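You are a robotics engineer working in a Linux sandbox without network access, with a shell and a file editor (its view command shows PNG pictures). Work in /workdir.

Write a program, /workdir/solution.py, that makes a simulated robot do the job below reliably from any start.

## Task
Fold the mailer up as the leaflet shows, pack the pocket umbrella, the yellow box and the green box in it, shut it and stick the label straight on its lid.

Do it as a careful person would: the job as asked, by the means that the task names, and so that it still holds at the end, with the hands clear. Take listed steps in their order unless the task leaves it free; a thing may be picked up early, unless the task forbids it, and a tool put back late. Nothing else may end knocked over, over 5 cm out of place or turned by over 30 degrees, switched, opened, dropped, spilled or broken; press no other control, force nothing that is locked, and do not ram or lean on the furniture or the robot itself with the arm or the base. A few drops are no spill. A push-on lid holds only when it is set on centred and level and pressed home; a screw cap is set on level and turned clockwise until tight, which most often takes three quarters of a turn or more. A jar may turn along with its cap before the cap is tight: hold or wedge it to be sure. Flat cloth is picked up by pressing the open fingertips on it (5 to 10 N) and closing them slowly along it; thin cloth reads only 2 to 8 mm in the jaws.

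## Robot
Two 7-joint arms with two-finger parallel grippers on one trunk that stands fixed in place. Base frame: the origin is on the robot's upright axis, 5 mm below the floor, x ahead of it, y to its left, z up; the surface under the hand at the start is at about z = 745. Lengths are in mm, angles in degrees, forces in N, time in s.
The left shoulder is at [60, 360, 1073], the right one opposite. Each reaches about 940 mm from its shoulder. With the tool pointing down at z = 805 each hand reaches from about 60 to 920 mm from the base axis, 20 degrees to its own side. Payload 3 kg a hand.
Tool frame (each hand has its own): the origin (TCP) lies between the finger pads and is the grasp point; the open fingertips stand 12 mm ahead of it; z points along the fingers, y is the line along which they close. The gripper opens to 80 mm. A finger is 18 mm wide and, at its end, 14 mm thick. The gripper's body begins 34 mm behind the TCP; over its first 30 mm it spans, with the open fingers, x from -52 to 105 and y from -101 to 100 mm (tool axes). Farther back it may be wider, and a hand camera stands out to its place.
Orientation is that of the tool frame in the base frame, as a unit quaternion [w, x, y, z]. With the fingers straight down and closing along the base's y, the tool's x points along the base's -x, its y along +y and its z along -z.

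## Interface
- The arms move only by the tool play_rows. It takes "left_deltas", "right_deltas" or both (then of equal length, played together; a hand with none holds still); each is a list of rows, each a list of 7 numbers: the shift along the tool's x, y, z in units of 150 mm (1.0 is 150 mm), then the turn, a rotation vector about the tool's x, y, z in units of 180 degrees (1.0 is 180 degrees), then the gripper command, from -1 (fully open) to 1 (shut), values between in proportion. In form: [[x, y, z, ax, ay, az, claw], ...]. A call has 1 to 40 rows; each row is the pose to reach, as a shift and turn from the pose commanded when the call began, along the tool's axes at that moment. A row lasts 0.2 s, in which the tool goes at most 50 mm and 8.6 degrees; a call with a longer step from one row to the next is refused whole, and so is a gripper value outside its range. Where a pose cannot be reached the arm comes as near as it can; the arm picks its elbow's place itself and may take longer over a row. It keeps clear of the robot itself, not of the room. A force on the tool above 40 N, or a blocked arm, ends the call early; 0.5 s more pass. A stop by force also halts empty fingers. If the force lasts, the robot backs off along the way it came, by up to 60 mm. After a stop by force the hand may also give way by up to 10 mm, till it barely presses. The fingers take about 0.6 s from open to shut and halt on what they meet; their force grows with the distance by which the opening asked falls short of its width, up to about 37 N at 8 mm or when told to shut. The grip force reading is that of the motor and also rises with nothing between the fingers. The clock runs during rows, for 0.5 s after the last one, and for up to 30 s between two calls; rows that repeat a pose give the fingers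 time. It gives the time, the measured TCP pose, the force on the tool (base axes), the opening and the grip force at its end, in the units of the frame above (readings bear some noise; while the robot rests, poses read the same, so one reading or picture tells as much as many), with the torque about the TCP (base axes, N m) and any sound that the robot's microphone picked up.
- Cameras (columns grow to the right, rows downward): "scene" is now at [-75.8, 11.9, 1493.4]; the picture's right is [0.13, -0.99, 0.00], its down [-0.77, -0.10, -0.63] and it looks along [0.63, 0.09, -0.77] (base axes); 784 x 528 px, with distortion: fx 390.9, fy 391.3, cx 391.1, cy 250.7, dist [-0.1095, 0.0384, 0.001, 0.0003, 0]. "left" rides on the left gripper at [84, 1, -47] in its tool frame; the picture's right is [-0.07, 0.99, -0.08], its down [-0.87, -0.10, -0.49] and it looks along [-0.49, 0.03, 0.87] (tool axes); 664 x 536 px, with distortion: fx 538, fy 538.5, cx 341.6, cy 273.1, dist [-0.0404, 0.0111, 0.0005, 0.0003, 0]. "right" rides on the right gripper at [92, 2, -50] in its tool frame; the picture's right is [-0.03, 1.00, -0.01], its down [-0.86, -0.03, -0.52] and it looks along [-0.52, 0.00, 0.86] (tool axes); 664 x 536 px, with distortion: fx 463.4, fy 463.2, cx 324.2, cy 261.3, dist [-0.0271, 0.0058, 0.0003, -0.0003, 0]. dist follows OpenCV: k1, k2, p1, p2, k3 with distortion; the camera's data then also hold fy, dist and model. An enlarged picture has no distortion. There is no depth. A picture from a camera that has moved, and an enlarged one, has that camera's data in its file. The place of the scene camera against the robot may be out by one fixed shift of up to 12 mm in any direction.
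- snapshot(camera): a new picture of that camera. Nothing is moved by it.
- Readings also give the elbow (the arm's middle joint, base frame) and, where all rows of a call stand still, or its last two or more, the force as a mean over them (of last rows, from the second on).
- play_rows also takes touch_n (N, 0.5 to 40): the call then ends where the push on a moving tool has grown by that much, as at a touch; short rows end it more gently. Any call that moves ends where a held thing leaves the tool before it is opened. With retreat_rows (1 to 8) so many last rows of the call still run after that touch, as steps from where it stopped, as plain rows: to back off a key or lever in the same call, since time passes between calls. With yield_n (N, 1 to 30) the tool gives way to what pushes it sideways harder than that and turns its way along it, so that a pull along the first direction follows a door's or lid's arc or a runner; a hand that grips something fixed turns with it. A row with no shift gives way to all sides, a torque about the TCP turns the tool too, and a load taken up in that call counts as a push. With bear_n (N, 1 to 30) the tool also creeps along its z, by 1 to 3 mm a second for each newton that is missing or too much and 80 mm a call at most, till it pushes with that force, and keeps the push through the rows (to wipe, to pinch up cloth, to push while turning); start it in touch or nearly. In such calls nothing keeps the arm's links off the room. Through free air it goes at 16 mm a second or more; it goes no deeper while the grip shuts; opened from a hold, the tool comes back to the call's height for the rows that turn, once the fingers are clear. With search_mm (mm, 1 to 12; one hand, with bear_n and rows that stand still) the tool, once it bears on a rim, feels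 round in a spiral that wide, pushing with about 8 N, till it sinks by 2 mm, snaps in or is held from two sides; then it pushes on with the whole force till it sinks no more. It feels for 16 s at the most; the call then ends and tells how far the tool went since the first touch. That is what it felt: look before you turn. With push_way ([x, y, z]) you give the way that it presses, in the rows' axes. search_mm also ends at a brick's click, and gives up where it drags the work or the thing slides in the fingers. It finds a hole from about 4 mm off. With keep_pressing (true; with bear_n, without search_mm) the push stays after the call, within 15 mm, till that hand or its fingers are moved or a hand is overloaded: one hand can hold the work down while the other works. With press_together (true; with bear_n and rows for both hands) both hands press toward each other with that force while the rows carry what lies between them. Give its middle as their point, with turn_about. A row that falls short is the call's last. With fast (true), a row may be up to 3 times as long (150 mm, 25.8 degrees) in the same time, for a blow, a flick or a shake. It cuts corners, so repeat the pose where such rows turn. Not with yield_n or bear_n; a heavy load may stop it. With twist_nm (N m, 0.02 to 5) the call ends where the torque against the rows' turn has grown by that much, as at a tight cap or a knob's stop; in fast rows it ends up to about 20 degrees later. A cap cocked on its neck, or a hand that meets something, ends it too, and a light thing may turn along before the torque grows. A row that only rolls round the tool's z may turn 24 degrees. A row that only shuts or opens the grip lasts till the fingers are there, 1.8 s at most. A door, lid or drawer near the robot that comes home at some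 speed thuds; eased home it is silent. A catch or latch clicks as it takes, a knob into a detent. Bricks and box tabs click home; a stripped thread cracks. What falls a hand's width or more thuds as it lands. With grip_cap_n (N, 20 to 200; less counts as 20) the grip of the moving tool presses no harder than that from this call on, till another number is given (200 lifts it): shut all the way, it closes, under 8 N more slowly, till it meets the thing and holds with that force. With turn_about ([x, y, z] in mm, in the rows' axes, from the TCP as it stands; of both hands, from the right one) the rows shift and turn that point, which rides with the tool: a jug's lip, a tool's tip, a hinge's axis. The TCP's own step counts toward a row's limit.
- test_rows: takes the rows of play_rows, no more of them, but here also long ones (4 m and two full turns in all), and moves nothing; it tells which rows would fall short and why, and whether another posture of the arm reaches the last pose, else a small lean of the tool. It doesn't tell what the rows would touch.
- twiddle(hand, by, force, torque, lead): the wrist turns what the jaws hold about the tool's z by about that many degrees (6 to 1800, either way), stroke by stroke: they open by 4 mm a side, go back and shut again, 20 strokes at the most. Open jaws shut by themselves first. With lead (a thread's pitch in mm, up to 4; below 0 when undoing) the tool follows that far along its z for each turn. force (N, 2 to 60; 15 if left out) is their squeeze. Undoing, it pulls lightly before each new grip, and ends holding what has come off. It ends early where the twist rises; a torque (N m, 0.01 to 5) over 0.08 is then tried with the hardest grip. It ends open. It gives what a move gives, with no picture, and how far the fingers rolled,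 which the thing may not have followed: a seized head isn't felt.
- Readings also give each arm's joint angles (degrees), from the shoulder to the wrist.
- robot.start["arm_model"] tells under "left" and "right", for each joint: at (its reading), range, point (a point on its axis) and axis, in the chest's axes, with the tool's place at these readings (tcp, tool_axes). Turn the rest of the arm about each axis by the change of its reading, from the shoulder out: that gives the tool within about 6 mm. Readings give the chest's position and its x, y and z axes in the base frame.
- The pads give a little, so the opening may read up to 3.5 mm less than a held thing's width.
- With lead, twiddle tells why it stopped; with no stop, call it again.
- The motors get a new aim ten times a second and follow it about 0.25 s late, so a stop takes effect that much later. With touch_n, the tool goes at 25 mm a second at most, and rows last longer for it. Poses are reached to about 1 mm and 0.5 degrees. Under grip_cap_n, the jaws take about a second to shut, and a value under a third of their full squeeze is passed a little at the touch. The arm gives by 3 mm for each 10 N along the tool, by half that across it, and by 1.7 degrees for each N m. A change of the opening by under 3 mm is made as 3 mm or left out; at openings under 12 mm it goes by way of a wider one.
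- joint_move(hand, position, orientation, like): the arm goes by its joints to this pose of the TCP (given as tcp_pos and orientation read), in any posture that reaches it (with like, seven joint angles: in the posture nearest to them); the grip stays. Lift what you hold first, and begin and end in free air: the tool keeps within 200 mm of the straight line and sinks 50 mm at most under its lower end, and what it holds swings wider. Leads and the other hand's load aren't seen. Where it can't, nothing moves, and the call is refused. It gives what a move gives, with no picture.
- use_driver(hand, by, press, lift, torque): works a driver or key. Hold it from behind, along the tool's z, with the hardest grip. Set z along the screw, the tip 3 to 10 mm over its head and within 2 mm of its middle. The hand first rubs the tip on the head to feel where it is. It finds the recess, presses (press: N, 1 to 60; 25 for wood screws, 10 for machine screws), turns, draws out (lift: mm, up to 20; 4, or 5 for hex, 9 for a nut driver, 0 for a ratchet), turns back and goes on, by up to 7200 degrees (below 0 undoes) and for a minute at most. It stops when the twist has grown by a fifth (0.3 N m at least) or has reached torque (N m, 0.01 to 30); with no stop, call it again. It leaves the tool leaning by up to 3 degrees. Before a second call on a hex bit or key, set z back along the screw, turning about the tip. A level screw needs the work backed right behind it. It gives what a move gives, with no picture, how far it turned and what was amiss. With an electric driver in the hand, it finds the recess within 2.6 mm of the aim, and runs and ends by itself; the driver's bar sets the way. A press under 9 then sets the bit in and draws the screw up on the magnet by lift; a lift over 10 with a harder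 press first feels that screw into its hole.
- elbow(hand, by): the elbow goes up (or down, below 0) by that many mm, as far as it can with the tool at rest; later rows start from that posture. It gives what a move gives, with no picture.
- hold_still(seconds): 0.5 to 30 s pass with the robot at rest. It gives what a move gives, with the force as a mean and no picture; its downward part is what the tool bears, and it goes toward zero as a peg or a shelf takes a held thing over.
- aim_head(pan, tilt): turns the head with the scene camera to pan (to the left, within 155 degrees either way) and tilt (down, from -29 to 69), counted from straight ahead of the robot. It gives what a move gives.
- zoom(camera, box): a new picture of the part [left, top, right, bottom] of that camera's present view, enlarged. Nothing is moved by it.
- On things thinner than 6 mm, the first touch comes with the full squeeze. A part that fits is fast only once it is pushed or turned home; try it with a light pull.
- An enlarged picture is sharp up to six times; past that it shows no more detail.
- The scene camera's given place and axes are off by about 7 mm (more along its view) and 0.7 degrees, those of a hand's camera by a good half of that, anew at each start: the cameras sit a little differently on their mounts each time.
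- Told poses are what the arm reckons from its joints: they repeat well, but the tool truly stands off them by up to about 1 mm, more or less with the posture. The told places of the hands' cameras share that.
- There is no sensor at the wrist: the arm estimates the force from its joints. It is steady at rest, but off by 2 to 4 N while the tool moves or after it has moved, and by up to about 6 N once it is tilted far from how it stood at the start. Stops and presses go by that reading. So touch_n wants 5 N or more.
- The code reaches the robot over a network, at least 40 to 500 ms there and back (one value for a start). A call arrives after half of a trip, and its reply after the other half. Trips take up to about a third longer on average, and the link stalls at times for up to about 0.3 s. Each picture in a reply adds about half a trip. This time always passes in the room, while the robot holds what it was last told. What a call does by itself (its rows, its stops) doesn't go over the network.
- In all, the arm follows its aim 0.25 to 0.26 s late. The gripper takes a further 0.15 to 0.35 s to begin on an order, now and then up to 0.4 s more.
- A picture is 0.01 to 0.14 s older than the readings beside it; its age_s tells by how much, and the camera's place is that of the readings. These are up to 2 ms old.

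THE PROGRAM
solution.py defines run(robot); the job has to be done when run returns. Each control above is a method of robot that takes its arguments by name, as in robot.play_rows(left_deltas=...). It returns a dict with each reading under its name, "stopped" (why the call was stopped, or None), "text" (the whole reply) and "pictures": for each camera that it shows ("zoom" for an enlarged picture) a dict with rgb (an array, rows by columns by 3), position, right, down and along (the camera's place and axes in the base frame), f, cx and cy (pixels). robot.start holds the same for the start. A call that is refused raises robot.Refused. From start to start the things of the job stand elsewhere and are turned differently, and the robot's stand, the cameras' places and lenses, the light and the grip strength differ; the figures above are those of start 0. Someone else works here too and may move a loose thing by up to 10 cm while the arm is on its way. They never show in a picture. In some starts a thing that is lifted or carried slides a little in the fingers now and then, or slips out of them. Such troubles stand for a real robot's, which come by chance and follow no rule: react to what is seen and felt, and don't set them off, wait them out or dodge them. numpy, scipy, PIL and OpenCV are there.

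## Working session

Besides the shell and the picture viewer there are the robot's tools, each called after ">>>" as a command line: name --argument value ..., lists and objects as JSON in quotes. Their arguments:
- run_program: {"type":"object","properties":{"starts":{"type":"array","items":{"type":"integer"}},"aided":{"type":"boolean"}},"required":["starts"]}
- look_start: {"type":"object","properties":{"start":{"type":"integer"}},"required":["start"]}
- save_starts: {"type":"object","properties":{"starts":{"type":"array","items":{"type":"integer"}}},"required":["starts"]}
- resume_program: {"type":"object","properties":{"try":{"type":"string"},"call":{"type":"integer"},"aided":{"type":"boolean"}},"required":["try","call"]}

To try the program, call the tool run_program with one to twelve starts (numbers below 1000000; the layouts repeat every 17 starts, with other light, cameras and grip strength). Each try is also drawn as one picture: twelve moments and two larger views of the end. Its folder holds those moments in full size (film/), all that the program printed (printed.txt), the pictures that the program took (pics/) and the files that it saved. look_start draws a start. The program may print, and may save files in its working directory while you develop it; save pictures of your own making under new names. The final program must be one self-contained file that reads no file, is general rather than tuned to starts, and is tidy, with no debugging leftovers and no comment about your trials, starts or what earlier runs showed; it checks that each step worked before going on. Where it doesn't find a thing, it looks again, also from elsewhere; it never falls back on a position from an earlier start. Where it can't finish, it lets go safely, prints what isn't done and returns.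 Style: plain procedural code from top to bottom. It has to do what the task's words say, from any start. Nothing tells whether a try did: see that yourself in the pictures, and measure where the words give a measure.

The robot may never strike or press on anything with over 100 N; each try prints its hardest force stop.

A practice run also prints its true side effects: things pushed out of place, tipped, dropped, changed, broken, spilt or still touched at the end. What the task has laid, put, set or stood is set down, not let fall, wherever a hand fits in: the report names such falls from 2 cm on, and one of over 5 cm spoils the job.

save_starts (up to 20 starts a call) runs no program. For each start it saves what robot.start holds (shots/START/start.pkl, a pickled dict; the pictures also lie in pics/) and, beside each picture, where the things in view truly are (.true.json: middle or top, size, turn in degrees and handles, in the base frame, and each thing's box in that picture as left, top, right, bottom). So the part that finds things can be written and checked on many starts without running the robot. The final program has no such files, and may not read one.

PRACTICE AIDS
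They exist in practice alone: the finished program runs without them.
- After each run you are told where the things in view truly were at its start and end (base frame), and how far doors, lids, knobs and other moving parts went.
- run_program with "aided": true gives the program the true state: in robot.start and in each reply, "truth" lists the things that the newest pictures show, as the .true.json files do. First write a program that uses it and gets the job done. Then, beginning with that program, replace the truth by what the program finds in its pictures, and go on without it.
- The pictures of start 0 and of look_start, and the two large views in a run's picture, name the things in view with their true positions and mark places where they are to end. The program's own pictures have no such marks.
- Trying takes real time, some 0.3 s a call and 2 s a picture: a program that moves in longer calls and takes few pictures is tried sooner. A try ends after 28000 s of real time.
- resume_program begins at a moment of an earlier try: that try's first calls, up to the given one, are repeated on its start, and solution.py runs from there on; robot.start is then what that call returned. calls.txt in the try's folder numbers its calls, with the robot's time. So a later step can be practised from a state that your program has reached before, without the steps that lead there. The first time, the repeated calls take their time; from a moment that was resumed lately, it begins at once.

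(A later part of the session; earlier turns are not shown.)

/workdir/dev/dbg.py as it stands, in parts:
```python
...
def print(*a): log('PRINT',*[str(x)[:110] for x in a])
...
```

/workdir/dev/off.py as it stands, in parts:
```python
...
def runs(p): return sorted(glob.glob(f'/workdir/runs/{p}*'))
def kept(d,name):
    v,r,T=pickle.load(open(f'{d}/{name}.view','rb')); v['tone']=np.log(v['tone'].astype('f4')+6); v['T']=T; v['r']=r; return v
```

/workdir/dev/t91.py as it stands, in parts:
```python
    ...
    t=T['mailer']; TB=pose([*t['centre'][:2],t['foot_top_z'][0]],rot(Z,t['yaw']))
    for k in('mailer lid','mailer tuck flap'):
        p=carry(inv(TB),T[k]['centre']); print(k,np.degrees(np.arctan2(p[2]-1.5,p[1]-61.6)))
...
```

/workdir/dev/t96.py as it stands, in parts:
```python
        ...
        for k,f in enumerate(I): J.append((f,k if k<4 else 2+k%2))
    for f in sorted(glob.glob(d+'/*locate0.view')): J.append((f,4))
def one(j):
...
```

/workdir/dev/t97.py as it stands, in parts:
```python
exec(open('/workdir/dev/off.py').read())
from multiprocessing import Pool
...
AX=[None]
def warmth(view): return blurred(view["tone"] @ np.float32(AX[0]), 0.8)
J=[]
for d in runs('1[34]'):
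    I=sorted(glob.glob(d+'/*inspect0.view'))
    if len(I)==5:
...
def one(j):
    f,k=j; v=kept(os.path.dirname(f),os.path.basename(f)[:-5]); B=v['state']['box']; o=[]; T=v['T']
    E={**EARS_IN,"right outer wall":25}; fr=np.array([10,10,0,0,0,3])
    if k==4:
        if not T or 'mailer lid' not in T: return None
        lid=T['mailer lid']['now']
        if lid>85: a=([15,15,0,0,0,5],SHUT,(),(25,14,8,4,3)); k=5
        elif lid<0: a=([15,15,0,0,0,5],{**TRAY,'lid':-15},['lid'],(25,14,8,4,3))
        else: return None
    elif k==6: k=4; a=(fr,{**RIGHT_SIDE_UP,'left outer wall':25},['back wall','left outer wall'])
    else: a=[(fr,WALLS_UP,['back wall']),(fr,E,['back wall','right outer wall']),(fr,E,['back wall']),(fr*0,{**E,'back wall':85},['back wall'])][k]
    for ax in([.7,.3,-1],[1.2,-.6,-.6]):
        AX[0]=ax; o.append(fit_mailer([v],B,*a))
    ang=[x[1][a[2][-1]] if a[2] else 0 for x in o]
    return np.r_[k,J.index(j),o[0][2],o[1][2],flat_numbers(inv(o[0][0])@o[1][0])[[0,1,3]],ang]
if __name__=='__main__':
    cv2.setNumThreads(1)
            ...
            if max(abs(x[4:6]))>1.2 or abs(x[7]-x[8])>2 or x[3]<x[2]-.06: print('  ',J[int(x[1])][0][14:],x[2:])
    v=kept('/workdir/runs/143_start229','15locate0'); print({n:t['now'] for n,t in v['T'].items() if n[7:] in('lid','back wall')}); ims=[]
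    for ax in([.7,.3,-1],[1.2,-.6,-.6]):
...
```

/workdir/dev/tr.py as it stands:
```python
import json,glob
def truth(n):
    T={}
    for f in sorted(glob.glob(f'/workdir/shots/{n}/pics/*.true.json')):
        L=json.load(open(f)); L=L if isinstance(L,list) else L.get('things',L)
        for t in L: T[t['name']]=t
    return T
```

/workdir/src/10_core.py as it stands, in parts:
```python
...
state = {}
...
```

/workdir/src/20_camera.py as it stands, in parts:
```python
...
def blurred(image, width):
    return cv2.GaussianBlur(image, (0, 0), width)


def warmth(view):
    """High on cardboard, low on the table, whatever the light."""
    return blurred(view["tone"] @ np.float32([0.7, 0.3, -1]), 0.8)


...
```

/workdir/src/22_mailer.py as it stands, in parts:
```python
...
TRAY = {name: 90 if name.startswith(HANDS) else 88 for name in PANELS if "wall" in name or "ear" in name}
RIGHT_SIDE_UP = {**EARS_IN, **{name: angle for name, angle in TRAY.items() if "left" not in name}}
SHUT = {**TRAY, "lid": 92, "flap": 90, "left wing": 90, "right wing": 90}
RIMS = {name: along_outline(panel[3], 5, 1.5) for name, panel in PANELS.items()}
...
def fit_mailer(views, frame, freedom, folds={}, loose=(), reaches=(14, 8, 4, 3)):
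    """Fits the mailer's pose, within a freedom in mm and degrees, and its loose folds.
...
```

View /workdir/pics/v.png

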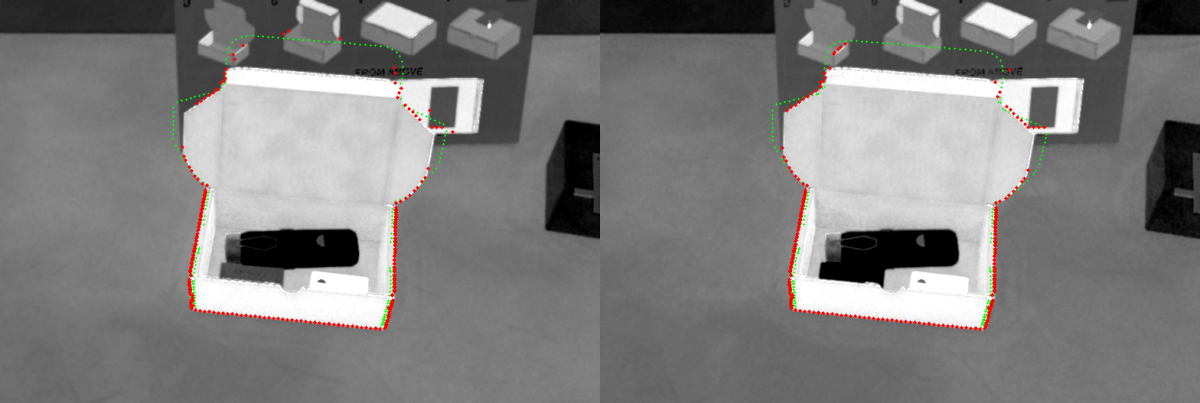

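```bash
cd /workdir && python3 - <<'E'
new='''def warmth(view):
    w=np.float32([1.2,-.6,-.6]); im=blurred(view["tone"] @ w, 0.8)
    return im if AX[0][0]<1 else np.maximum(im, view['state']['tint']['scene']@w-0.03)
'''
old='def warmth(view): return blurred(view["tone"] @ np.float32(AX[0]), 0.8)\n'
for a,b in(('96','98'),('97','99')):
    s=open(f'dev/t{a}.py').read(); assert old in s; s=s.replace(old,new).split("    v=kept('/workdir/runs/143")[0]; open(f'dev/t{b}.py','w').write(s)
E
OMP_NUM_THREADS=1 python3 dev/t98.py; OMP_NUM_THREADS=1 python3 dev/t99.py
```

```text
kind 0 2
[[ 0.6   0.6  -0.1   0.    0.02 48.52 47.52]
 [ 0.59  0.59 -0.13 -0.    0.   48.15 46.82]
 [ 0.6   0.6  -0.08  0.01  0.03 48.88 48.21]]
kind 1 2
[[ 0.62  0.62  0.14  0.01 -0.02 17.15 17.25]
 [ 0.61  0.6  -0.01  0.   -0.03 -0.05  0.01]
 [ 0.63  0.63  0.28  0.02 -0.01 34.36 34.48]]
kind 2 4
[[ 0.54  0.53 -0.01  0.02  0.01 50.   49.5 ]
 [ 0.49  0.49 -0.09 -0.01 -0.02 47.77 46.66]
 [ 0.56  0.54  0.07  0.04  0.02 51.72 51.67]]
kind 3 4
[[ 0.27  0.26  0.    0.    0.   80.88 80.74]
 [ 0.16  0.14  0.    0.    0.   55.62 55.06]
 [ 0.32  0.31  0.    0.    0.   89.4  89.4 ]]
kind 4 136
[[  0.7    0.7    0.    -0.    -0.01 -16.67 -16.55]
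 [  0.52   0.5   -0.06  -0.03  -0.07 -24.8  -24.49]
 [  0.79   0.79   0.03   0.01   0.04   2.75   2.82]]
   139_start217/14locate0.view [  0.6    0.55   0.01  -0.01  -0.03  -3.29 -14.76]
   139_start218/15locate0.view [  0.55   0.54   0.    -0.    -0.01 -15.22 -18.08]
   143_start222/14locate0.view [  0.57   0.55   0.01   0.    -0.03 -20.37 -12.59]
   143_start226/14locate0.view [  0.65   0.58  -0.02  -0.01  -0.04  -9.2  -13.55]
kind 5 24
[[ 0.54  0.54 -0.    0.   -0.    0.    0.  ]
 [ 0.5   0.51 -0.01 -0.   -0.    0.    0.  ]
 [ 0.57  0.57  0.    0.    0.    0.    0.  ]]
kind 0 24
[[ 0.62  0.62 -0.04 -0.02  0.01 49.52 48.9 ]
 [ 0.57  0.57 -0.13 -0.09 -0.01 46.51 45.84]
 [ 0.66  0.67  0.08  0.02  0.03 51.45 51.1 ]]
kind 1 24
[[ 0.64  0.64 -0.07 -0.01 -0.01 33.45 33.43]
 [ 0.6   0.6  -0.47 -0.07 -0.03 31.57 31.62]
 [ 0.7   0.69  0.07  0.01  0.02 34.61 34.73]]
kind 2 24
[[ 0.56  0.55 -0.07  0.01  0.01 47.82 47.23]
 [ 0.5   0.49 -0.38 -0.04 -0.03 44.7  44.45]
 [ 0.62  0.62  0.05  0.06  0.06 51.21 50.14]]
kind 3 24
[[ 0.28  0.27 -0.   -0.    0.   88.72 88.82]
 [ 0.15  0.14 -0.   -0.   -0.   87.35 87.42]
 [ 0.37  0.36  0.    0.    0.   90.28 90.38]]
kind 4 24
[[ 0.53  0.52  0.08 -0.   -0.01 32.35 32.3 ]
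 [ 0.48  0.46 -0.97 -0.05 -0.26 31.42 31.41]
 [ 0.6   0.59  0.61  0.03  0.12 33.45 33.27]]
```

```bash
cd /workdir && cat > dev/t100.py <<'E'
exec(open('/workdir/dev/off.py').read())
from multiprocessing import Pool
np.set_printoptions(precision=2,suppress=True,linewidth=200)
AX=[None]
def warmth(view):
    w=np.float32([1.2,-.6,-.6] if AX[0] else [.7,.3,-1]); im=blurred(view["tone"] @ w, 0.8)
    return im if AX[0]<2 else np.maximum(im, view['state']['tint']['scene']@w-0.03)
J=[f for d in runs('1[34]') for f in sorted(glob.glob(d+'/*locate0.view'))]
def one(f):
    v=kept(os.path.dirname(f),os.path.basename(f)[:-5]); B=v['state']['box']; o=[]; T=v['T']
    if not T or 'mailer lid' not in T: return None
    lid=T['mailer lid']['now']
    if lid>85 or T['mailer tuck flap']['now']<30: return None
    fo={"flap": 57, "left wing": 50, "right wing": 50,'lid':lid+2} if lid<10 else {**SHUT,'lid':45,'flap':57}
    for ax in range(3):
        AX[0]=ax; o.append(fit_mailer([v],B,[15,15,0,0,0,5],{**TRAY,**fo},['lid'],(25,14,8,4,3)))
    return np.r_[lid>10,J.index(f),lid,[x[2] for x in o],[x[1]['lid']-lid for x in o]]
if __name__=='__main__':
    cv2.setNumThreads(1)
    with Pool(2) as p: R=np.array([x for x in p.map(one,J) if x is not None])
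    for k in range(2):
        r=R[R[:,0]==k]; print('kind',k,len(r)); print(np.array([r.mean(0),r.min(0),r.max(0)])[:,2:])
        for x in r:
            if np.ptp(x[6:])>1.5: print('  ',J[int(x[1])][14:],x[2:])
E
OMP_NUM_THREADS=1 python3 dev/t100.py
```

```text
kind 0 24
[[-23.42   0.71   0.7    0.7    1.64   1.63   1.72]
 [-26.5    0.6    0.6    0.6    0.73   0.67   0.79]
 [-20.3    0.78   0.77   0.77   3.4    3.37   3.53]]
kind 1 24
[[40.85  0.66  0.66  0.65  4.27  4.27  4.27]
 [39.7   0.51  0.51  0.51 -1.28 -1.3  -1.3 ]
 [47.7   0.78  0.75  0.75  4.78  4.76  4.76]]
```

```bash
cd /workdir && python3 - <<'E'
f='src/20_camera.py'; s=open(f).read()
old='''    """High on cardboard, low on the table, whatever the light."""
    return blurred(view["tone"] @ np.float32([0.7, 0.3, -1]), 0.8)
'''
new='''    """High on cardboard and low on the table, whatever the light. What is colder still counts as table."""
    weights = np.float32([1.2, -0.6, -0.6])
    coldest = float(state["tint"][view["camera"]] @ weights) - 0.03 if "tint" in state else -np.inf
    return np.maximum(blurred(view["tone"] @ weights, 0.8), coldest)
'''
assert old in s; open(f,'w').write(s.replace(old,new))
E
dev/final && diff solution.py dev/bak/final147.py; grep -n "def begin" -A14 src/10_core.py
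```

```text
329,332c329,330
<     """High on cardboard and low on the table, whatever the light. What is colder still counts as table."""
<     weights = np.float32([1.2, -0.6, -0.6])
<     coldest = float(state["tint"][view["camera"]] @ weights) - 0.03 if "tint" in state else -np.inf
<     return np.maximum(blurred(view["tone"] @ weights, 0.8), coldest)
---
>     """High on cardboard, low on the table, whatever the light."""
>     return blurred(view["tone"] @ np.float32([0.7, 0.3, -1]), 0.8)
117:def begin(robot):
118-    state.update(robot=robot, clicks=0, readings=robot.hold_still(seconds=0.5), table=pose(745 * Z), things={},
119-                 folded=False, mount={camera: np.eye(4) for camera in ("scene", *HANDS)})
120-    state["aim"] = {hand: measured(hand) for hand in HANDS}
121-    state["opening"] = {hand: float(reading(hand, "grip_width")) for hand in HANDS}
122-
123-
124-def spread_rows(paths, step, turn):
125-    """Cuts the hands' waypoints into rows of (pose, opening) that keep in step."""
126-    rows = {hand: [(aim(hand), state["opening"][hand])] for hand in paths}
127-    for index in range(max(map(len, paths.values()))):
128-        legs = {}
129-        for hand, path in paths.items():
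130-            goal = path[min(index, len(path) - 1)]
131-            legs[hand] = rows[hand][-1] + (goal if isinstance(goal, tuple) else (goal, rows[hand][-1][1]))
```

>>> run_program --starts '[243,73,56,248]'

```text
start 243: the program ran to its end; ended at 957 s after 444 calls; force stops 2, the hardest at 77 N; side effects: none; picture: runs/149_start243/film.png
truly, at the start (base frame, mm): mailer middle [593.0, 94.0, 734.0], turned 141.0 degrees; pocket umbrella middle [637.0, 312.0, 746.0], turned -77.0 degrees; mailer inside top [590.0, 91.0, 736.0], turned 141.0 degrees; yellow box middle [490.0, 294.0, 744.0], turned -143.0 degrees; green box middle [586.0, -468.0, 746.0], turned -23.0 degrees; label middle [758.0, -387.0, 808.0], turned -117.0 degrees; mailer right front ear middle [550.0, 243.0, 734.0], turned to -0.0 degrees (shut 90.0, open 0.0); mailer right wall top middle [464.0, 197.0, 734.0], turned to 0.0 degrees (shut 90.0, open 0.0); mailer right outer wall middle [490.0, 177.0, 734.0], turned to 0.0 degrees (shut 90.0, open 0.0); mailer right inner wall middle [440.0, 217.0, 734.0], turned to 0.0 degrees (shut 90.0, open 0.0); mailer front wall middle [649.0, 164.0, 734.0], turned to 0.0 degrees (shut 90.0, open 0.0); mailer left lid wing middle [567.0, -118.0, 734.0], turned to 0.0 degrees (shut 90.0, open 0.0); mailer right back ear middle [438.0, 104.0, 734.0], turned to 0.0 degrees (shut 90.0, open 0.0); mailer left back ear middle [636.0, -55.0, 734.0], turned to 0.0 degrees (shut 90.0, open 0.0); mailer tuck flap middle [426.0, -112.0, 734.0], turned to -0.0 degrees (shut 90.0, open 0.0); mailer lid middle [480.0, -46.0, 734.0], turned to -0.0 degrees (shut 90.0, open 0.0)
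truly, at the end (base frame, mm): label middle [514.0, -31.0, 792.0], turned -90.0 degrees
truly, parts that move: mailer right front ear turns from 90 (shut) to 0 (open) degrees: -0 at the start, -0 to 156.4 on the way, 89.5 at the end; mailer right wall top turns from 90 (shut) to 0 (open) degrees: 0 at the start, 0 to 99.3 on the way, 88.9 at the end; mailer right outer wall turns from 90 (shut) to 0 (open) degrees: 0 at the start, -0.6 to 90.6 on the way, 89.5 at the end; mailer right inner wall turns from 90 (shut) to 0 (open) degrees: 0 at the start, 0 to 111.1 on the way, 90.4 at the end; mailer front wall turns from 90 (shut) to 0 (open) degrees: 0 at the start, 0 to 89.7 on the way, 89.4 at the end; mailer left lid wing turns from 90 (shut) to 0 (open) degrees: 0 at the start, -0.3 to 118.8 on the way, 88.9 at the end; mailer right back ear turns from 90 (shut) to 0 (open) degrees: 0 at the start, 0 to 156 on the way, 89.5 at the end; mailer left back ear turns from 90 (shut) to 0 (open) degrees: 0 at the start, 0 to 156.5 on the way, 89.5 at the end
The mailer is folded, packed, shut and labelled.

start 73: the program ran to its end; ended at 908 s after 436 calls; force stops 0; side effects: none; picture: runs/149_start73/film.png
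truly, at the start (base frame, mm): mailer middle [593.0, 94.0, 734.0], turned 141.0 degrees; pocket umbrella middle [637.0, 312.0, 746.0], turned -77.0 degrees; mailer inside top [590.0, 91.0, 736.0], turned 141.0 degrees; yellow box middle [490.0, 294.0, 744.0], turned -143.0 degrees; green box middle [586.0, -468.0, 746.0], turned -23.0 degrees; label middle [758.0, -387.0, 808.0], turned -117.0 degrees; label feeder middle [792.0, -404.0, 770.0], turned -117.0 degrees; mailer right front ear middle [550.0, 243.0, 734.0], turned to -0.0 degrees (shut 90.0, open 0.0); mailer left lid wing middle [567.0, -118.0, 734.0], turned to 0.0 degrees (shut 90.0, open 0.0); mailer front wall middle [649.0, 164.0, 734.0], turned to 0.0 degrees (shut 90.0, open 0.0); mailer right outer wall middle [490.0, 177.0, 734.0], turned to 0.0 degrees (shut 90.0, open 0.0); mailer right wall top middle [464.0, 197.0, 734.0], turned to 0.0 degrees (shut 90.0, open 0.0); mailer left back ear middle [636.0, -55.0, 734.0], turned to 0.0 degrees (shut 90.0, open 0.0); mailer right inner wall middle [440.0, 217.0, 734.0], turned to 0.0 degrees (shut 90.0, open 0.0); mailer tuck flap middle [426.0, -112.0, 734.0], turned to -0.0 degrees (shut 90.0, open 0.0); mailer lid middle [480.0, -46.0, 734.0], turned to -0.0 degrees (shut 90.0, open 0.0)
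truly, at the end (base frame, mm): label middle [516.0, -21.0, 792.0], turned -92.0 degrees
truly, parts that move: mailer right front ear turns from 90 (shut) to 0 (open) degrees: -0 at the start, -0 to 160.1 on the way, 89.5 at the end; mailer left lid wing turns from 90 (shut) to 0 (open) degrees: 0 at the start, -0.5 to 120.1 on the way, 88.9 at the end; mailer front wall turns from 90 (shut) to 0 (open) degrees: 0 at the start, 0 to 89.4 on the way, 89.4 at the end; mailer right outer wall turns from 90 (shut) to 0 (open) degrees: 0 at the start, -0.7 to 90.5 on the way, 89.5 at the end; mailer right wall top turns from 90 (shut) to 0 (open) degrees: 0 at the start, 0 to 99.2 on the way, 89.8 at the end; mailer left back ear turns from 90 (shut) to 0 (open) degrees: 0 at the start, 0 to 155.4 on the way, 89.5 at the end; mailer right inner wall turns from 90 (shut) to 0 (open) degrees: 0 at the start, 0 to 107.9 on the way, 89.5 at the end; mailer tuck flap turns from 90 (shut) to 0 (open) degrees: -0 at the start, -0.8 to 113.8 on the way, 88 at the end
The mailer is folded, packed, shut and labelled.

start 56: the program ran to its end; ended at 934 s after 461 calls; force stops 0; side effects: none; picture: runs/149_start56/film.png
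truly, at the start (base frame, mm): mailer middle [593.0, 94.0, 734.0], turned 141.0 degrees; pocket umbrella middle [637.0, 312.0, 746.0], turned -77.0 degrees; mailer inside top [590.0, 91.0, 736.0], turned 141.0 degrees; yellow box middle [490.0, 294.0, 744.0], turned -143.0 degrees; green box middle [586.0, -468.0, 746.0], turned -23.0 degrees; label middle [758.0, -387.0, 808.0], turned -117.0 degrees; mailer left lid wing middle [567.0, -118.0, 734.0], turned to 0.0 degrees (shut 90.0, open 0.0); mailer front wall middle [649.0, 164.0, 734.0], turned to 0.0 degrees (shut 90.0, open 0.0); mailer right front ear middle [550.0, 243.0, 734.0], turned to -0.0 degrees (shut 90.0, open 0.0); mailer tuck flap middle [426.0, -112.0, 734.0], turned to -0.0 degrees (shut 90.0, open 0.0); mailer left back ear middle [636.0, -55.0, 734.0], turned to 0.0 degrees (shut 90.0, open 0.0); mailer lid middle [480.0, -46.0, 734.0], turned to -0.0 degrees (shut 90.0, open 0.0); mailer left front ear middle [748.0, 83.0, 734.0], turned to -0.0 degrees (shut 90.0, open 0.0); mailer right outer wall middle [490.0, 177.0, 734.0], turned to 0.0 degrees (shut 90.0, open 0.0); mailer right wall top middle [464.0, 197.0, 734.0], turned to 0.0 degrees (shut 90.0, open 0.0); label feeder middle [792.0, -404.0, 770.0], turned -117.0 degrees
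truly, at the end (base frame, mm): label middle [513.0, -28.0, 792.0], turned -91.0 degrees
truly, parts that move: mailer left lid wing turns from 90 (shut) to 0 (open) degrees: 0 at the start, -0.7 to 120 on the way, 88.9 at the end; mailer front wall turns from 90 (shut) to 0 (open) degrees: 0 at the start, -1 to 89.4 on the way, 89.4 at the end; mailer right front ear turns from 90 (shut) to 0 (open) degrees: -0 at the start, -0 to 156.7 on the way, 89.5 at the end; mailer tuck flap turns from 90 (shut) to 0 (open) degrees: -0 at the start, -0.3 to 115.6 on the way, 88 at the end; mailer left back ear turns from 90 (shut) to 0 (open) degrees: 0 at the start, 0 to 158.3 on the way, 89.5 at the end; mailer lid turns from 90 (shut) to 0 (open) degrees: -0 at the start, -49.4 to 91.5 on the way, 91.5 at the end; mailer left front ear turns from 90 (shut) to 0 (open) degrees: -0 at the start, -0 to 157.1 on the way, 89.5 at the end; mailer right outer wall turns from 90 (shut) to 0 (open) degrees: 0 at the start, -0.9 to 90.5 on the way, 89.5 at the end
Trying again: the left arm stopped: stopped in row 12 (left hand): the held thing left the tool; the commanded pose is now the measured one.
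The mailer is folded, packed, shut and labelled.

start 248: the program ran to its end; ended at 858 s after 411 calls; force stops 0; side effects: none; picture: runs/149_start248/film.png
truly, at the start (base frame, mm): mailer middle [406.0, 46.0, 748.0], turned -75.0 degrees; pocket umbrella middle [410.0, 414.0, 760.0], turned -107.0 degrees; mailer inside top [410.0, 47.0, 750.0], turned -75.0 degrees; yellow box middle [516.0, 348.0, 758.0], turned 144.0 degrees; green box middle [302.0, -269.0, 759.0], turned -22.0 degrees; label middle [381.0, -331.0, 822.0], turned -113.0 degrees; mailer right lid wing middle [611.0, -15.0, 748.0], turned to 0.0 degrees (shut 90.0, open 0.0); mailer right back ear middle [526.0, -53.0, 748.0], turned to 0.0 degrees (shut 90.0, open 0.0); mailer right inner wall middle [458.0, -143.0, 748.0], turned to 0.0 degrees (shut 90.0, open 0.0); leaflet middle [836.0, 6.0, 879.0], turned -97.0 degrees; mailer right wall top middle [450.0, -113.0, 748.0], turned to 0.0 degrees (shut 90.0, open 0.0); mailer right outer wall middle [441.0, -81.0, 748.0], turned to 0.0 degrees (shut 90.0, open 0.0); mailer left lid wing middle [550.0, 204.0, 748.0], turned to 0.0 degrees (shut 90.0, open 0.0); label feeder middle [416.0, -346.0, 784.0], turned -113.0 degrees; mailer lid middle [579.0, 94.0, 748.0], turned to -0.0 degrees (shut 90.0, open 0.0); mailer back wall middle [493.0, 71.0, 748.0], turned to -0.0 degrees (shut 90.0, open 0.0)
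truly, at the end (base frame, mm): label middle [514.0, -41.0, 806.0], turned -88.0 degrees; label feeder middle [416.0, -346.0, 784.0], turned -113.0 degrees; mailer right wall top middle [517.0, -115.0, 806.0], turned to 89.7 degrees (shut 90.0, open 0.0)
truly, parts that move: mailer right lid wing turns from 90 (shut) to 0 (open) degrees: 0 at the start, 0 to 120.4 on the way, 88.9 at the end; mailer right back ear turns from 90 (shut) to 0 (open) degrees: 0 at the start, 0 to 155.2 on the way, 89.5 at the end; mailer right inner wall turns from 90 (shut) to 0 (open) degrees: 0 at the start, 0 to 107.1 on the way, 89.6 at the end; mailer right wall top turns from 90 (shut) to 0 (open) degrees: 0 at the start, 0 to 99.2 on the way, 89.7 at the end; mailer right outer wall turns from 90 (shut) to 0 (open) degrees: 0 at the start, 0 to 90.5 on the way, 89.5 at the end; mailer left lid wing turns from 90 (shut) to 0 (open) degrees: 0 at the start, -0.3 to 120.3 on the way, 88.9 at the end; mailer lid turns from 90 (shut) to 0 (open) degrees: -0 at the start, -27.1 to 91.5 on the way, 91.5 at the end; mailer back wall turns from 90 (shut) to 0 (open) degrees: -0 at the start, -0 to 118.1 on the way, 90.7 at the end
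The mailer is folded, packed, shut and labelled.
```

```bash
cd /workdir && cp solution.py dev/bak/final149.py; cp -r src dev/bak/src149; grep -n -i "force\|stop" runs/149_start243/calls.txt | cut -c1-260 | head -20; head -5 runs/149_start243/calls.txt | cut -c1-200; for d in runs/145_* runs/147_*; do grep -H -i "passed its limit" $d/calls.txt | cut -c1-220; done
```

```text
1 1.2 s hold_still
2 4.8 s joint_move
3 8.7 s joint_move
4 8.9 s snapshot
5 9.8 s zoom
```

```bash
cd /workdir && sed -n 95,266p src/10_core.py; cat src/60_pack.py src/35_room.py
```

```text
def gap(first, second):
    """Distance and angle between two poses."""
    turn = Rotation.from_matrix(first[:3, :3].T @ second[:3, :3])
    return np.array([norm(first[:3, 3] - second[:3, 3]), np.degrees(turn.magnitude())])


# ---------------------------------------------------------------- moving the arms

def reading(hand, name):
    return np.array(state["readings"][f"{hand}_{name}"], float)


def measured(hand):
    w, x, y, z = reading(hand, "orientation")
    return pose(reading(hand, "tcp_pos"), Rotation.from_quat([x, y, z, w]).as_matrix())


def aim(hand):
    """The pose that the hand was last told."""
    return state["aim"][hand]


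def begin(robot):
    state.update(robot=robot, clicks=0, readings=robot.hold_still(seconds=0.5), table=pose(745 * Z), things={},
                 folded=False, mount={camera: np.eye(4) for camera in ("scene", *HANDS)})
    state["aim"] = {hand: measured(hand) for hand in HANDS}
    state["opening"] = {hand: float(reading(hand, "grip_width")) for hand in HANDS}


def spread_rows(paths, step, turn):
    """Cuts the hands' waypoints into rows of (pose, opening) that keep in step."""
    rows = {hand: [(aim(hand), state["opening"][hand])] for hand in paths}
    for index in range(max(map(len, paths.values()))):
        legs = {}
        for hand, path in paths.items():
            goal = path[min(index, len(path) - 1)]
            legs[hand] = rows[hand][-1] + (goal if isinstance(goal, tuple) else (goal, rows[hand][-1][1]))
        count = int(max(max(gap(leg[0], leg[2]) / [step, turn]) for leg in legs.values()) * 0.999) + 1
        for hand, (start, was, goal, opening) in legs.items():
            rows[hand] += [(between(start, goal, part), was + (opening - was) * part)
                           for part in np.arange(1, count + 1) / count]
    return {hand: found[1:] + found[-1:] for hand, found in rows.items()}


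def go(paths, step=30, turn=6, **options):
    """Moves hands through waypoints: poses or (pose, opening). Returns why it stopped, or None."""
    rows = spread_rows({hand: path if isinstance(path, list) else [path] for hand, path in paths.items()}, step, turn)
    while any(rows.values()):
        deltas = {}
        for hand in rows:
            moves = [(inv(aim(hand)) @ goal, opening) for goal, opening in rows[hand][:40]]
            deltas[hand + "_deltas"] = [
                np.r_[move[:3, 3] / 150, Rotation.from_matrix(move[:3, :3]).as_rotvec() / np.pi,
                      np.clip(1 - opening / 40, -1, 1)].tolist() for move, opening in moves]
        reply = state["readings"] = state["robot"].play_rows(**deltas, **options)
        state["clicks"] += reply["text"].count("click")
        stop_row = re.search(r"row (\d+)", reply["stopped"] or "")
        played = int(stop_row[1]) if stop_row else 40
        for hand in rows:
            state["aim"][hand], state["opening"][hand] = rows[hand][:played][-1]
            rows[hand] = rows[hand][played:]
        if reply["stopped"]:
            state["unplayed"] = {hand: [(aim(hand), state["opening"][hand])] + rows[hand] for hand in rows}
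            state["aim"] = {hand: measured(hand) for hand in HANDS}
            # Card that slides out from between open fingers ends a call as well, and does no harm.
            if SLIPPED not in reply["stopped"] or not all(state["opening"][hand] for hand in rows):
                return reply["stopped"]
            rows = spread_rows(rows, step, turn)
        elif "out of reach" in reply["text"]:
            short = [hand for hand in rows if any(gap(aim(hand), measured(hand)) > [6, 4])]
            state["aim"].update({hand: measured(hand) for hand in short})
            if short:
                return "out of reach"
    return None


def jaws(hand, opening, **options):
    go({hand: (aim(hand), opening)}, **options)
    return float(reading(hand, "grip_width"))


def twist(hand, tool):
    """How far a hand is turned about its fingers from the middle of its range."""
    return wrap(heading(tool[:3, 0]) - heading(tool[:3, 3] - SHOULDER[hand]) - 180 - 45 * SIDE[hand])


def turn_to(hand, goal):
    """Waypoints to a pose that turn the hand the way its wrist allows."""
    start = aim(hand)
    halfway = between(start, goal, 0.5)
    if abs(twist(hand, goal) - twist(hand, start)) > 120:
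        halfway = pose(halfway[:3, 3], leaning(0))
        halfway = pose(halfway[:3, 3], leaning((twist(hand, start) + twist(hand, goal)) / 2 - twist(hand, halfway)))
    return [halfway, goal]


def swing(hand, goal, swivel=0):
    """Takes the arm by its joints to a pose, with its elbow up and its forearm turned by about a swivel."""
    robot, side = state["robot"], SIDE[hand]
    like = [side * heading(goal[:3, 3] - SHOULDER[hand]), 0, 0, 140, swivel, 40, -45 - swivel - side * twist(hand, goal)]
    x, y, z, w = Rotation.from_matrix(goal[:3, :3]).as_quat().tolist()
    try:
        state["readings"] = robot.joint_move(hand=hand, position=goal[:3, 3].tolist(), orientation=[w, x, y, z],
                                             like=[float(angle) for angle in like])
        settle(hand)
    except robot.Refused:
        log('swing refused', hand)
        glide(hand, turn_to(hand, goal), 20)


def raise_elbow(hand):
    state["readings"] = state["robot"].elbow(hand=hand, by=150)


def bear(hand, force):
    """Presses straight down with this force."""
    for attempt in range(4):
        error = reading(hand, "wrist_force") - [0, 0, force]
        if attempt and max(abs(error)) < 3:
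            break
        go({hand: pose(np.clip(error * [0.25, 0.25, 0.3], -6, 6)) @ aim(hand)}, step=2)


def settle(hand):
    """A free hand stands where it was told to."""
    state["aim"][hand] = measured(hand)


def both(paths, step=20, turn=6):
    """Moves hands all the way. Card that catches on the table can stop them, so they try the rest once more, slowly."""
    stopped = go(paths, step, turn)
    if stopped and "force" in stopped:
        stopped = go(state["unplayed"], 4, 2)
    if stopped:
        raise Trouble(f"the {' and '.join(paths)} arm stopped: {stopped}")


def move(hand, path, step=30, turn=6):
    both({hand: path}, step, turn)


def glide(hand, path, step=40):
    """Moves through free air."""
    move(hand, path, step, 8)
    goal = aim(hand)
    if any(gap(goal, measured(hand)) > [2, 1]):
        state["readings"] = state["robot"].hold_still(seconds=0.5)
        settle(hand)
        move(hand, goal)


def leaning(camera, along_x=0, along_y=0):
    """Fingers down, the hand camera toward a heading, the wrist leant toward x and y."""
    lean = np.hypot(along_x, along_y)
    upright = axes(-Z, [cos(camera), sin(camera), 0])
    return rot([-along_y, along_x, 0], lean) @ upright if lean else upright


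def wrist(tool):
    return back(tool, 207)[:3, 3]


def crowding(hand, tool):
    """The level direction from the shoulder to the wrist, and by how much the wrist is too near to rise straight up."""
    outward = (wrist(tool) - SHOULDER[hand]) * [1, 1, 0]
    return unit(outward), max(380 - norm(outward), 0)


def above(hand, tool, height):
    """A pose higher up; close to the shoulder it leans outward, to stay in reach."""
    outward, lack = crowding(hand, tool)
    return pose(tool[:3, 3] + height * Z, rot(np.cross(Z, outward), min(lack / 3.5, height / 3, 30)) @ tool[:3, :3])


# ---------------------------------------------------------------- packing

def in_tray(hand, v, w, lean):
    """The fingertips on the mailer's middle line, closing along it, the wrist leant to the front."""
    return state["box"] @ tip(leaning(270 + 90 * SIDE[hand], 0, -lean), np.array([10 * SIDE[hand], v, w]))


def bring(hand, name, camera):
    """Carries the held item to the tray's front corner, clear of the lid."""
    v, w = (inv(state["box"]) @ aim(hand))[1:3, 3]
    beside = at(hand, 270, min(v, 0), w, camera)
    move(hand, lift_over(hand, name, beside) + [at(hand, 220, -55, 100, camera)], 25)


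def pack_umbrella(hand):
    """Lays the umbrella in the tray, which bends the lid back, and pushes it to the back wall."""
    take_front_wall(OTHER[hand], 40)
    width = take(hand, "pocket umbrella", True)
    bring(hand, "pocket umbrella", 360)
    move(hand, in_tray(hand, -50, 85, 8))
    move(hand, [in_tray(hand, 10, 76, 8), in_tray(hand, 10, 22, 5)], 10)
    see("umb")
    jaws(hand, width + 7)
    move(hand, [in_tray(hand, 10, 50, 8), (in_tray(hand, -10, 70, 8), 40)], 10)
    jaws(hand, 0)
    move(hand, [in_tray(hand, *key) for key in ((-29, 45, 0), (-29, 25, 0), (-23, 21, 0), (44 - width, 21, 4))], 4)
    glide(hand, [in_tray(hand, -25, 50, 8), in_tray(hand, -50, 100, 8), at(hand, 230, -60, 115, 360)], 20)
    leave_front_wall(OTHER[hand])
    see("umb")


def pack_box(hand, name, side):
    """Lays a small box in a front corner of the tray."""
    length = take(hand, name, True)
    slant = leaning(270, -15 * side)
    over = [state["box"] @ tip(slant, np.array([side * u, -28, w]), side * length / 2) for u, w in
            ((68 - length, 85), (76 - length, 40), (78 - length, 15))]
    bring(hand, name, 300)
    move(hand, over[0])
    go({hand: over[1:]}, 5, touch_n=15)
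    jaws(hand, length + 6)
    glide(hand, over[1::-1] + [at(hand, 230, -60, 115, 300)], 20)
    see("box")


def left_behind(name):
    """Whether an item still shows on the table near its last place."""
    found = fit_thing([look("scene")], name, state["things"][name][0][:3, 3])
    return found and clearance(state["box"], TRAY_ZONE, found[0][None, :3, 3])[0] > 10


def pack():
    for attempt in range(10):
        withdraw(*HANDS)
        inside = locate_mailer({**TRAY, "lid": -15}, ["lid"])[1]
        for name in inside:
            if name in state["things"] and not left_behind(name):
                del state["things"][name]
        missing = [name for name in ITEMS if name in state["things"]]
        if not missing:
            items()
            return
        name = missing[0]
        hand = nearest_hand(find(name)[0])
        taken = [np.sign(inside[other]) for other in ITEMS[1:] if other in inside and other not in missing]
        try:
            cost, _, way = best_grasp(hand, name, True)
            if grasp_room(name, way) < 6 or cost > 150 and room_for(name, state["things"][name][0], False) < -10:
                park(name, False)
            elif name == "pocket umbrella":
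                pack_umbrella(hand)
            else:
                pack_box(hand, name, -(taken + [SIDE[hand]])[0])
        except Trouble as trouble:
            print(f"Trying again: {trouble}.")
            let_go()
    raise Trouble(f"the {name} could not be packed")


# ---------------------------------------------------------------- room to work in
# Zones are rectangles (left, right, near, far) of the mailer's frame that the card or the hands sweep low down.

BLANK_ZONE = [(-229, 229, -62, 62), (-205, 205, -120, 120), (-142, 142, 120, 235), (-89, 89, 235, 292)]
CAGE_ZONE = BLANK_ZONE + [(-275, 275, -92, 92), (-193, 193, -180, 180)]
FOLD_ZONE = [(-274, 274, -180, 170), (-298, 298, -122, 40), (-395, 395, -45, 15)]
LID_ZONE = [(-255, 255, -80, 120), (-170, 170, -165, 240)]
TRAY_ZONE = [(-105, 105, -64, 64), (-142, 142, 55, 100)]
LOW_ZONE = [(-240, 240, -165, 200), (-370, 370, -38, 8)]

HAND_POINTS = np.array(
    [(x, y, z) for x in (-22, 22) for y in range(-101, 102, 20) for z in (-36, -70)]
    + [(x, y, z) for x, z in ((-52, -42), (-52, -80), (75, -34), (105, -34), (105, -64)) for y in (-20, 20)]
    + [(x, side * y, z) for x in (-10, 10) for side in (-1, 1) for y, z in ((20, 12), (53, 12), (70, -25))])


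def clearance(frames, zone, points):
    """How far the points stay outside a zone, for each of the zone's frames."""
    frames = np.reshape(frames, (-1, 4, 4))
    local = (points - frames[:, None, :3, 3]) @ frames[:, :3, :3]
    u, v = local[..., :1], local[..., 1:2]
    left, right, near, far = np.transpose(zone)
    return np.max([left - u, u - right, near - v, v - far], 0).min((1, 2))


def footprint(name):
    """A thing's frame and its zone in it."""
    place, size = state["things"][name]
    if name == "label feeder":
        return state["label"], [(-61, 61, -22, 98), (-31, 31, -46, 0)]
    return place, [(-size[0] / 2 - 2, size[0] / 2 + 2, -size[1] / 2 - 3, size[1] / 2 + 3)]


def rim_of(name):
    frame, zone = footprint(name)
    return carry(frame, np.vstack([np.r_[along_outline(rectangle(*part), 15)[0], np.c_[rectangle(*part), np.zeros(4)]]
                                   for part in zone]))


def hand_clearance(poses, names):
    """How far a hand at these poses stays from these things, and from the tray once that is folded."""
    points = np.vstack([carry(tool, HAND_POINTS) for tool in poses])
    obstacles = [(*footprint(name), SIZES[name][2]) for name in names]
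    if state["folded"]:
        obstacles.append((state["box"], TRAY_ZONE, WALL + LID))
    gaps = [50]
    for frame, zone, height in obstacles:
        low = points[points[:, 2] < state["table"][2, 3] + height + 8]
        if len(low):
            gaps.append(clearance(frame, zone, low)[0])
    return min(gaps)


def strain(hand, wrists):
    """How far wrist positions lie outside the range in which the arm works well."""
    distance = norm(wrists - SHOULDER[hand], axis=-1)
    return np.maximum(400 - distance, 0) + 3 * np.maximum(distance - 750, 0)


def work_place(zone, turns, wrists):
    """The mailer's pose that keeps a zone off the feeder and suits both arms best."""
    table = state["table"]
    frames = np.array([flat_pose(*carry(table, [depth, aside, 0]), turn) for depth in range(90, 271, 10)
                       for aside in range(-200, 301, 10) for turn in turns])
    cost = (0.3 * abs(frames[:, 0, 3] - 520) + (frames[:, 1, 3] / 16) ** 2 + 100 * abs(frames[:, 0, 0])
            + 20 * np.maximum(10 - clearance(frames, zone, rim_of("label feeder")), 0))
    for hand in HANDS:
        points = (np.array(wrists) * [SIDE[hand], 1, 1]) @ frames[:, :3, :3].transpose(0, 2, 1) + frames[:, None, :3, 3]
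        cost += strain(hand, points).max(1)
    return frames[cost.argmin()]


def blank_route():
    """Poses that turn the blank's lid away from the robot and leave its front edge just over the table's."""
    table, start = state["table"], inv(state["table"]) @ state["box"]
    corners = np.vstack([panel[3] for panel in PANELS.values()])
    first, turn = heading(start[:3, 0]), wrap(-90 - heading(start[:3, 0]))
    asides = carry(start, BLANK_MIDDLE)[1], carry(inv(table), [table[0, 3] + 100, 70, 0])[1]
    deepest = [(corners @ start[0, :2]).max() + start[0, 3], *[np.clip(745 - table[0, 3], 320, 440)] * 2, 390]
    route = [state["box"]]
    for part in np.linspace(0, 1, int(abs(turn) / 5) + 4):
        turned = rot(Z, first + part * turn)
        depth = np.interp(part, [0, 0.2, 0.8, 1], deepest) if abs(turn) > 40 else np.interp(part, [0, 1], deepest[::3])
        place = [depth - (corners @ turned[0, :2]).max(), np.interp(part, [0, 1], asides) - turned[1] @ BLANK_MIDDLE, 0]
        frames = np.array([table @ pose(place + shift * Y, turned) for shift in range(0, 400, 3)])
        route.append(frames[np.argmax(clearance(frames, CAGE_ZONE, rim_of("label feeder")) > 15)])
    return [between(route[0], route[1], part) for part in (0, 0.25, 0.5, 0.75)] + route[1:]


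def plan_work():
    state["route"] = blank_route()
    state["places"] = {
        "folding": work_place(FOLD_ZONE, (-100, -95, -90, -85), [(75, -62, 250), (390, -15, 200), (140, -100, 250)]),
        "packing": work_place(LID_ZONE, (-90, -85), [(250, -50, 270), (300, 150, 230), (270, 210, 180), (0, -100, 270)])}


def room_for(name, place, turning):
    """How clear an item at this place is of the work, and how much room it leaves the hand that takes it."""
    rim = carry(place @ inv(state["things"][name][0]), rim_of(name))
    gaps = [clearance(list(state["places"].values()), LOW_ZONE, rim).min(),
            clearance(*footprint("label feeder"), place[None, :3, 3])[0] - 115]
    if turning:
        gaps.append(clearance(state["route"], BLANK_ZONE, rim).min())
    return min(gaps + [clearance(*footprint(other), rim)[0] - 20 for other in state["things"] if other != name])


def parking_place(hand, name, turning):
    """The nearest place where the item is out of the way, and easy to take later."""
    place, size = state["things"][name]
    border = int(size[0] / 2) + 30
    spots = [carry(state["table"], [depth, side * aside, 0]) for side in (-1, 1) for aside in range(600 - border, 100, -20)
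             for depth in range(border, (560 if aside > 330 + border else 440) - border, 20)]
    return min((pose(spot, place[:3, :3]) for spot in spots),
               key=lambda spot: 0.2 * gap(spot, place)[0] + 10 * max(25 - room_for(name, spot, turning), 0)
               + max(strain(taker, spot[:3, 3] + 230 * Z) for taker in (hand, nearest_hand(spot))))
```

```bash
cd /workdir && dev/mk e28
```

```text
(no output)
```

>>> run_program --starts '[243]' --aided true

```text
start 243: the program ran to its end; ended at 1092 s after 527 calls; force stops 1, the hardest at 40 N; side effects: none; picture: runs/150_start243/film.png
truly, at the start (base frame, mm): mailer middle [593.0, 94.0, 734.0], turned 141.0 degrees; pocket umbrella middle [637.0, 312.0, 746.0], turned -77.0 degrees; mailer inside top [590.0, 91.0, 736.0], turned 141.0 degrees; yellow box middle [490.0, 294.0, 744.0], turned -143.0 degrees; green box middle [586.0, -468.0, 746.0], turned -23.0 degrees; label middle [758.0, -387.0, 808.0], turned -117.0 degrees; mailer right front ear middle [550.0, 243.0, 734.0], turned to -0.0 degrees (shut 90.0, open 0.0); mailer right wall top middle [464.0, 197.0, 734.0], turned to 0.0 degrees (shut 90.0, open 0.0); mailer right outer wall middle [490.0, 177.0, 734.0], turned to 0.0 degrees (shut 90.0, open 0.0); mailer right inner wall middle [440.0, 217.0, 734.0], turned to 0.0 degrees (shut 90.0, open 0.0); mailer front wall middle [649.0, 164.0, 734.0], turned to 0.0 degrees (shut 90.0, open 0.0); mailer left lid wing middle [567.0, -118.0, 734.0], turned to 0.0 degrees (shut 90.0, open 0.0); mailer right back ear middle [438.0, 104.0, 734.0], turned to 0.0 degrees (shut 90.0, open 0.0); mailer left back ear middle [636.0, -55.0, 734.0], turned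 to 0.0 degrees (shut 90.0, open 0.0); mailer tuck flap middle [426.0, -112.0, 734.0], turned to -0.0 degrees (shut 90.0, open 0.0); mailer lid middle [480.0, -46.0, 734.0], turned to -0.0 degrees (shut 90.0, open 0.0)
truly, at the end (base frame, mm): label middle [517.0, -32.0, 792.0], turned -95.0 degrees
truly, parts that move: mailer right front ear turns from 90 (shut) to 0 (open) degrees: -0 at the start, -0 to 156.7 on the way, 89.5 at the end; mailer right wall top turns from 90 (shut) to 0 (open) degrees: 0 at the start, 0 to 99.2 on the way, 89.5 at the end; mailer right outer wall turns from 90 (shut) to 0 (open) degrees: 0 at the start, -0.7 to 90.5 on the way, 89.5 at the end; mailer right inner wall turns from 90 (shut) to 0 (open) degrees: 0 at the start, 0 to 106.2 on the way, 89.8 at the end; mailer front wall turns from 90 (shut) to 0 (open) degrees: 0 at the start, 0 to 89.4 on the way, 89.4 at the end; mailer left lid wing turns from 90 (shut) to 0 (open) degrees: 0 at the start, -0.4 to 119.5 on the way, 88.9 at the end; mailer right back ear turns from 90 (shut) to 0 (open) degrees: 0 at the start, 0 to 155.6 on the way, 89.5 at the end; mailer left back ear turns from 90 (shut) to 0 (open) degrees: 0 at the start, 0 to 156.1 on the way, 89.5 at the end
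```

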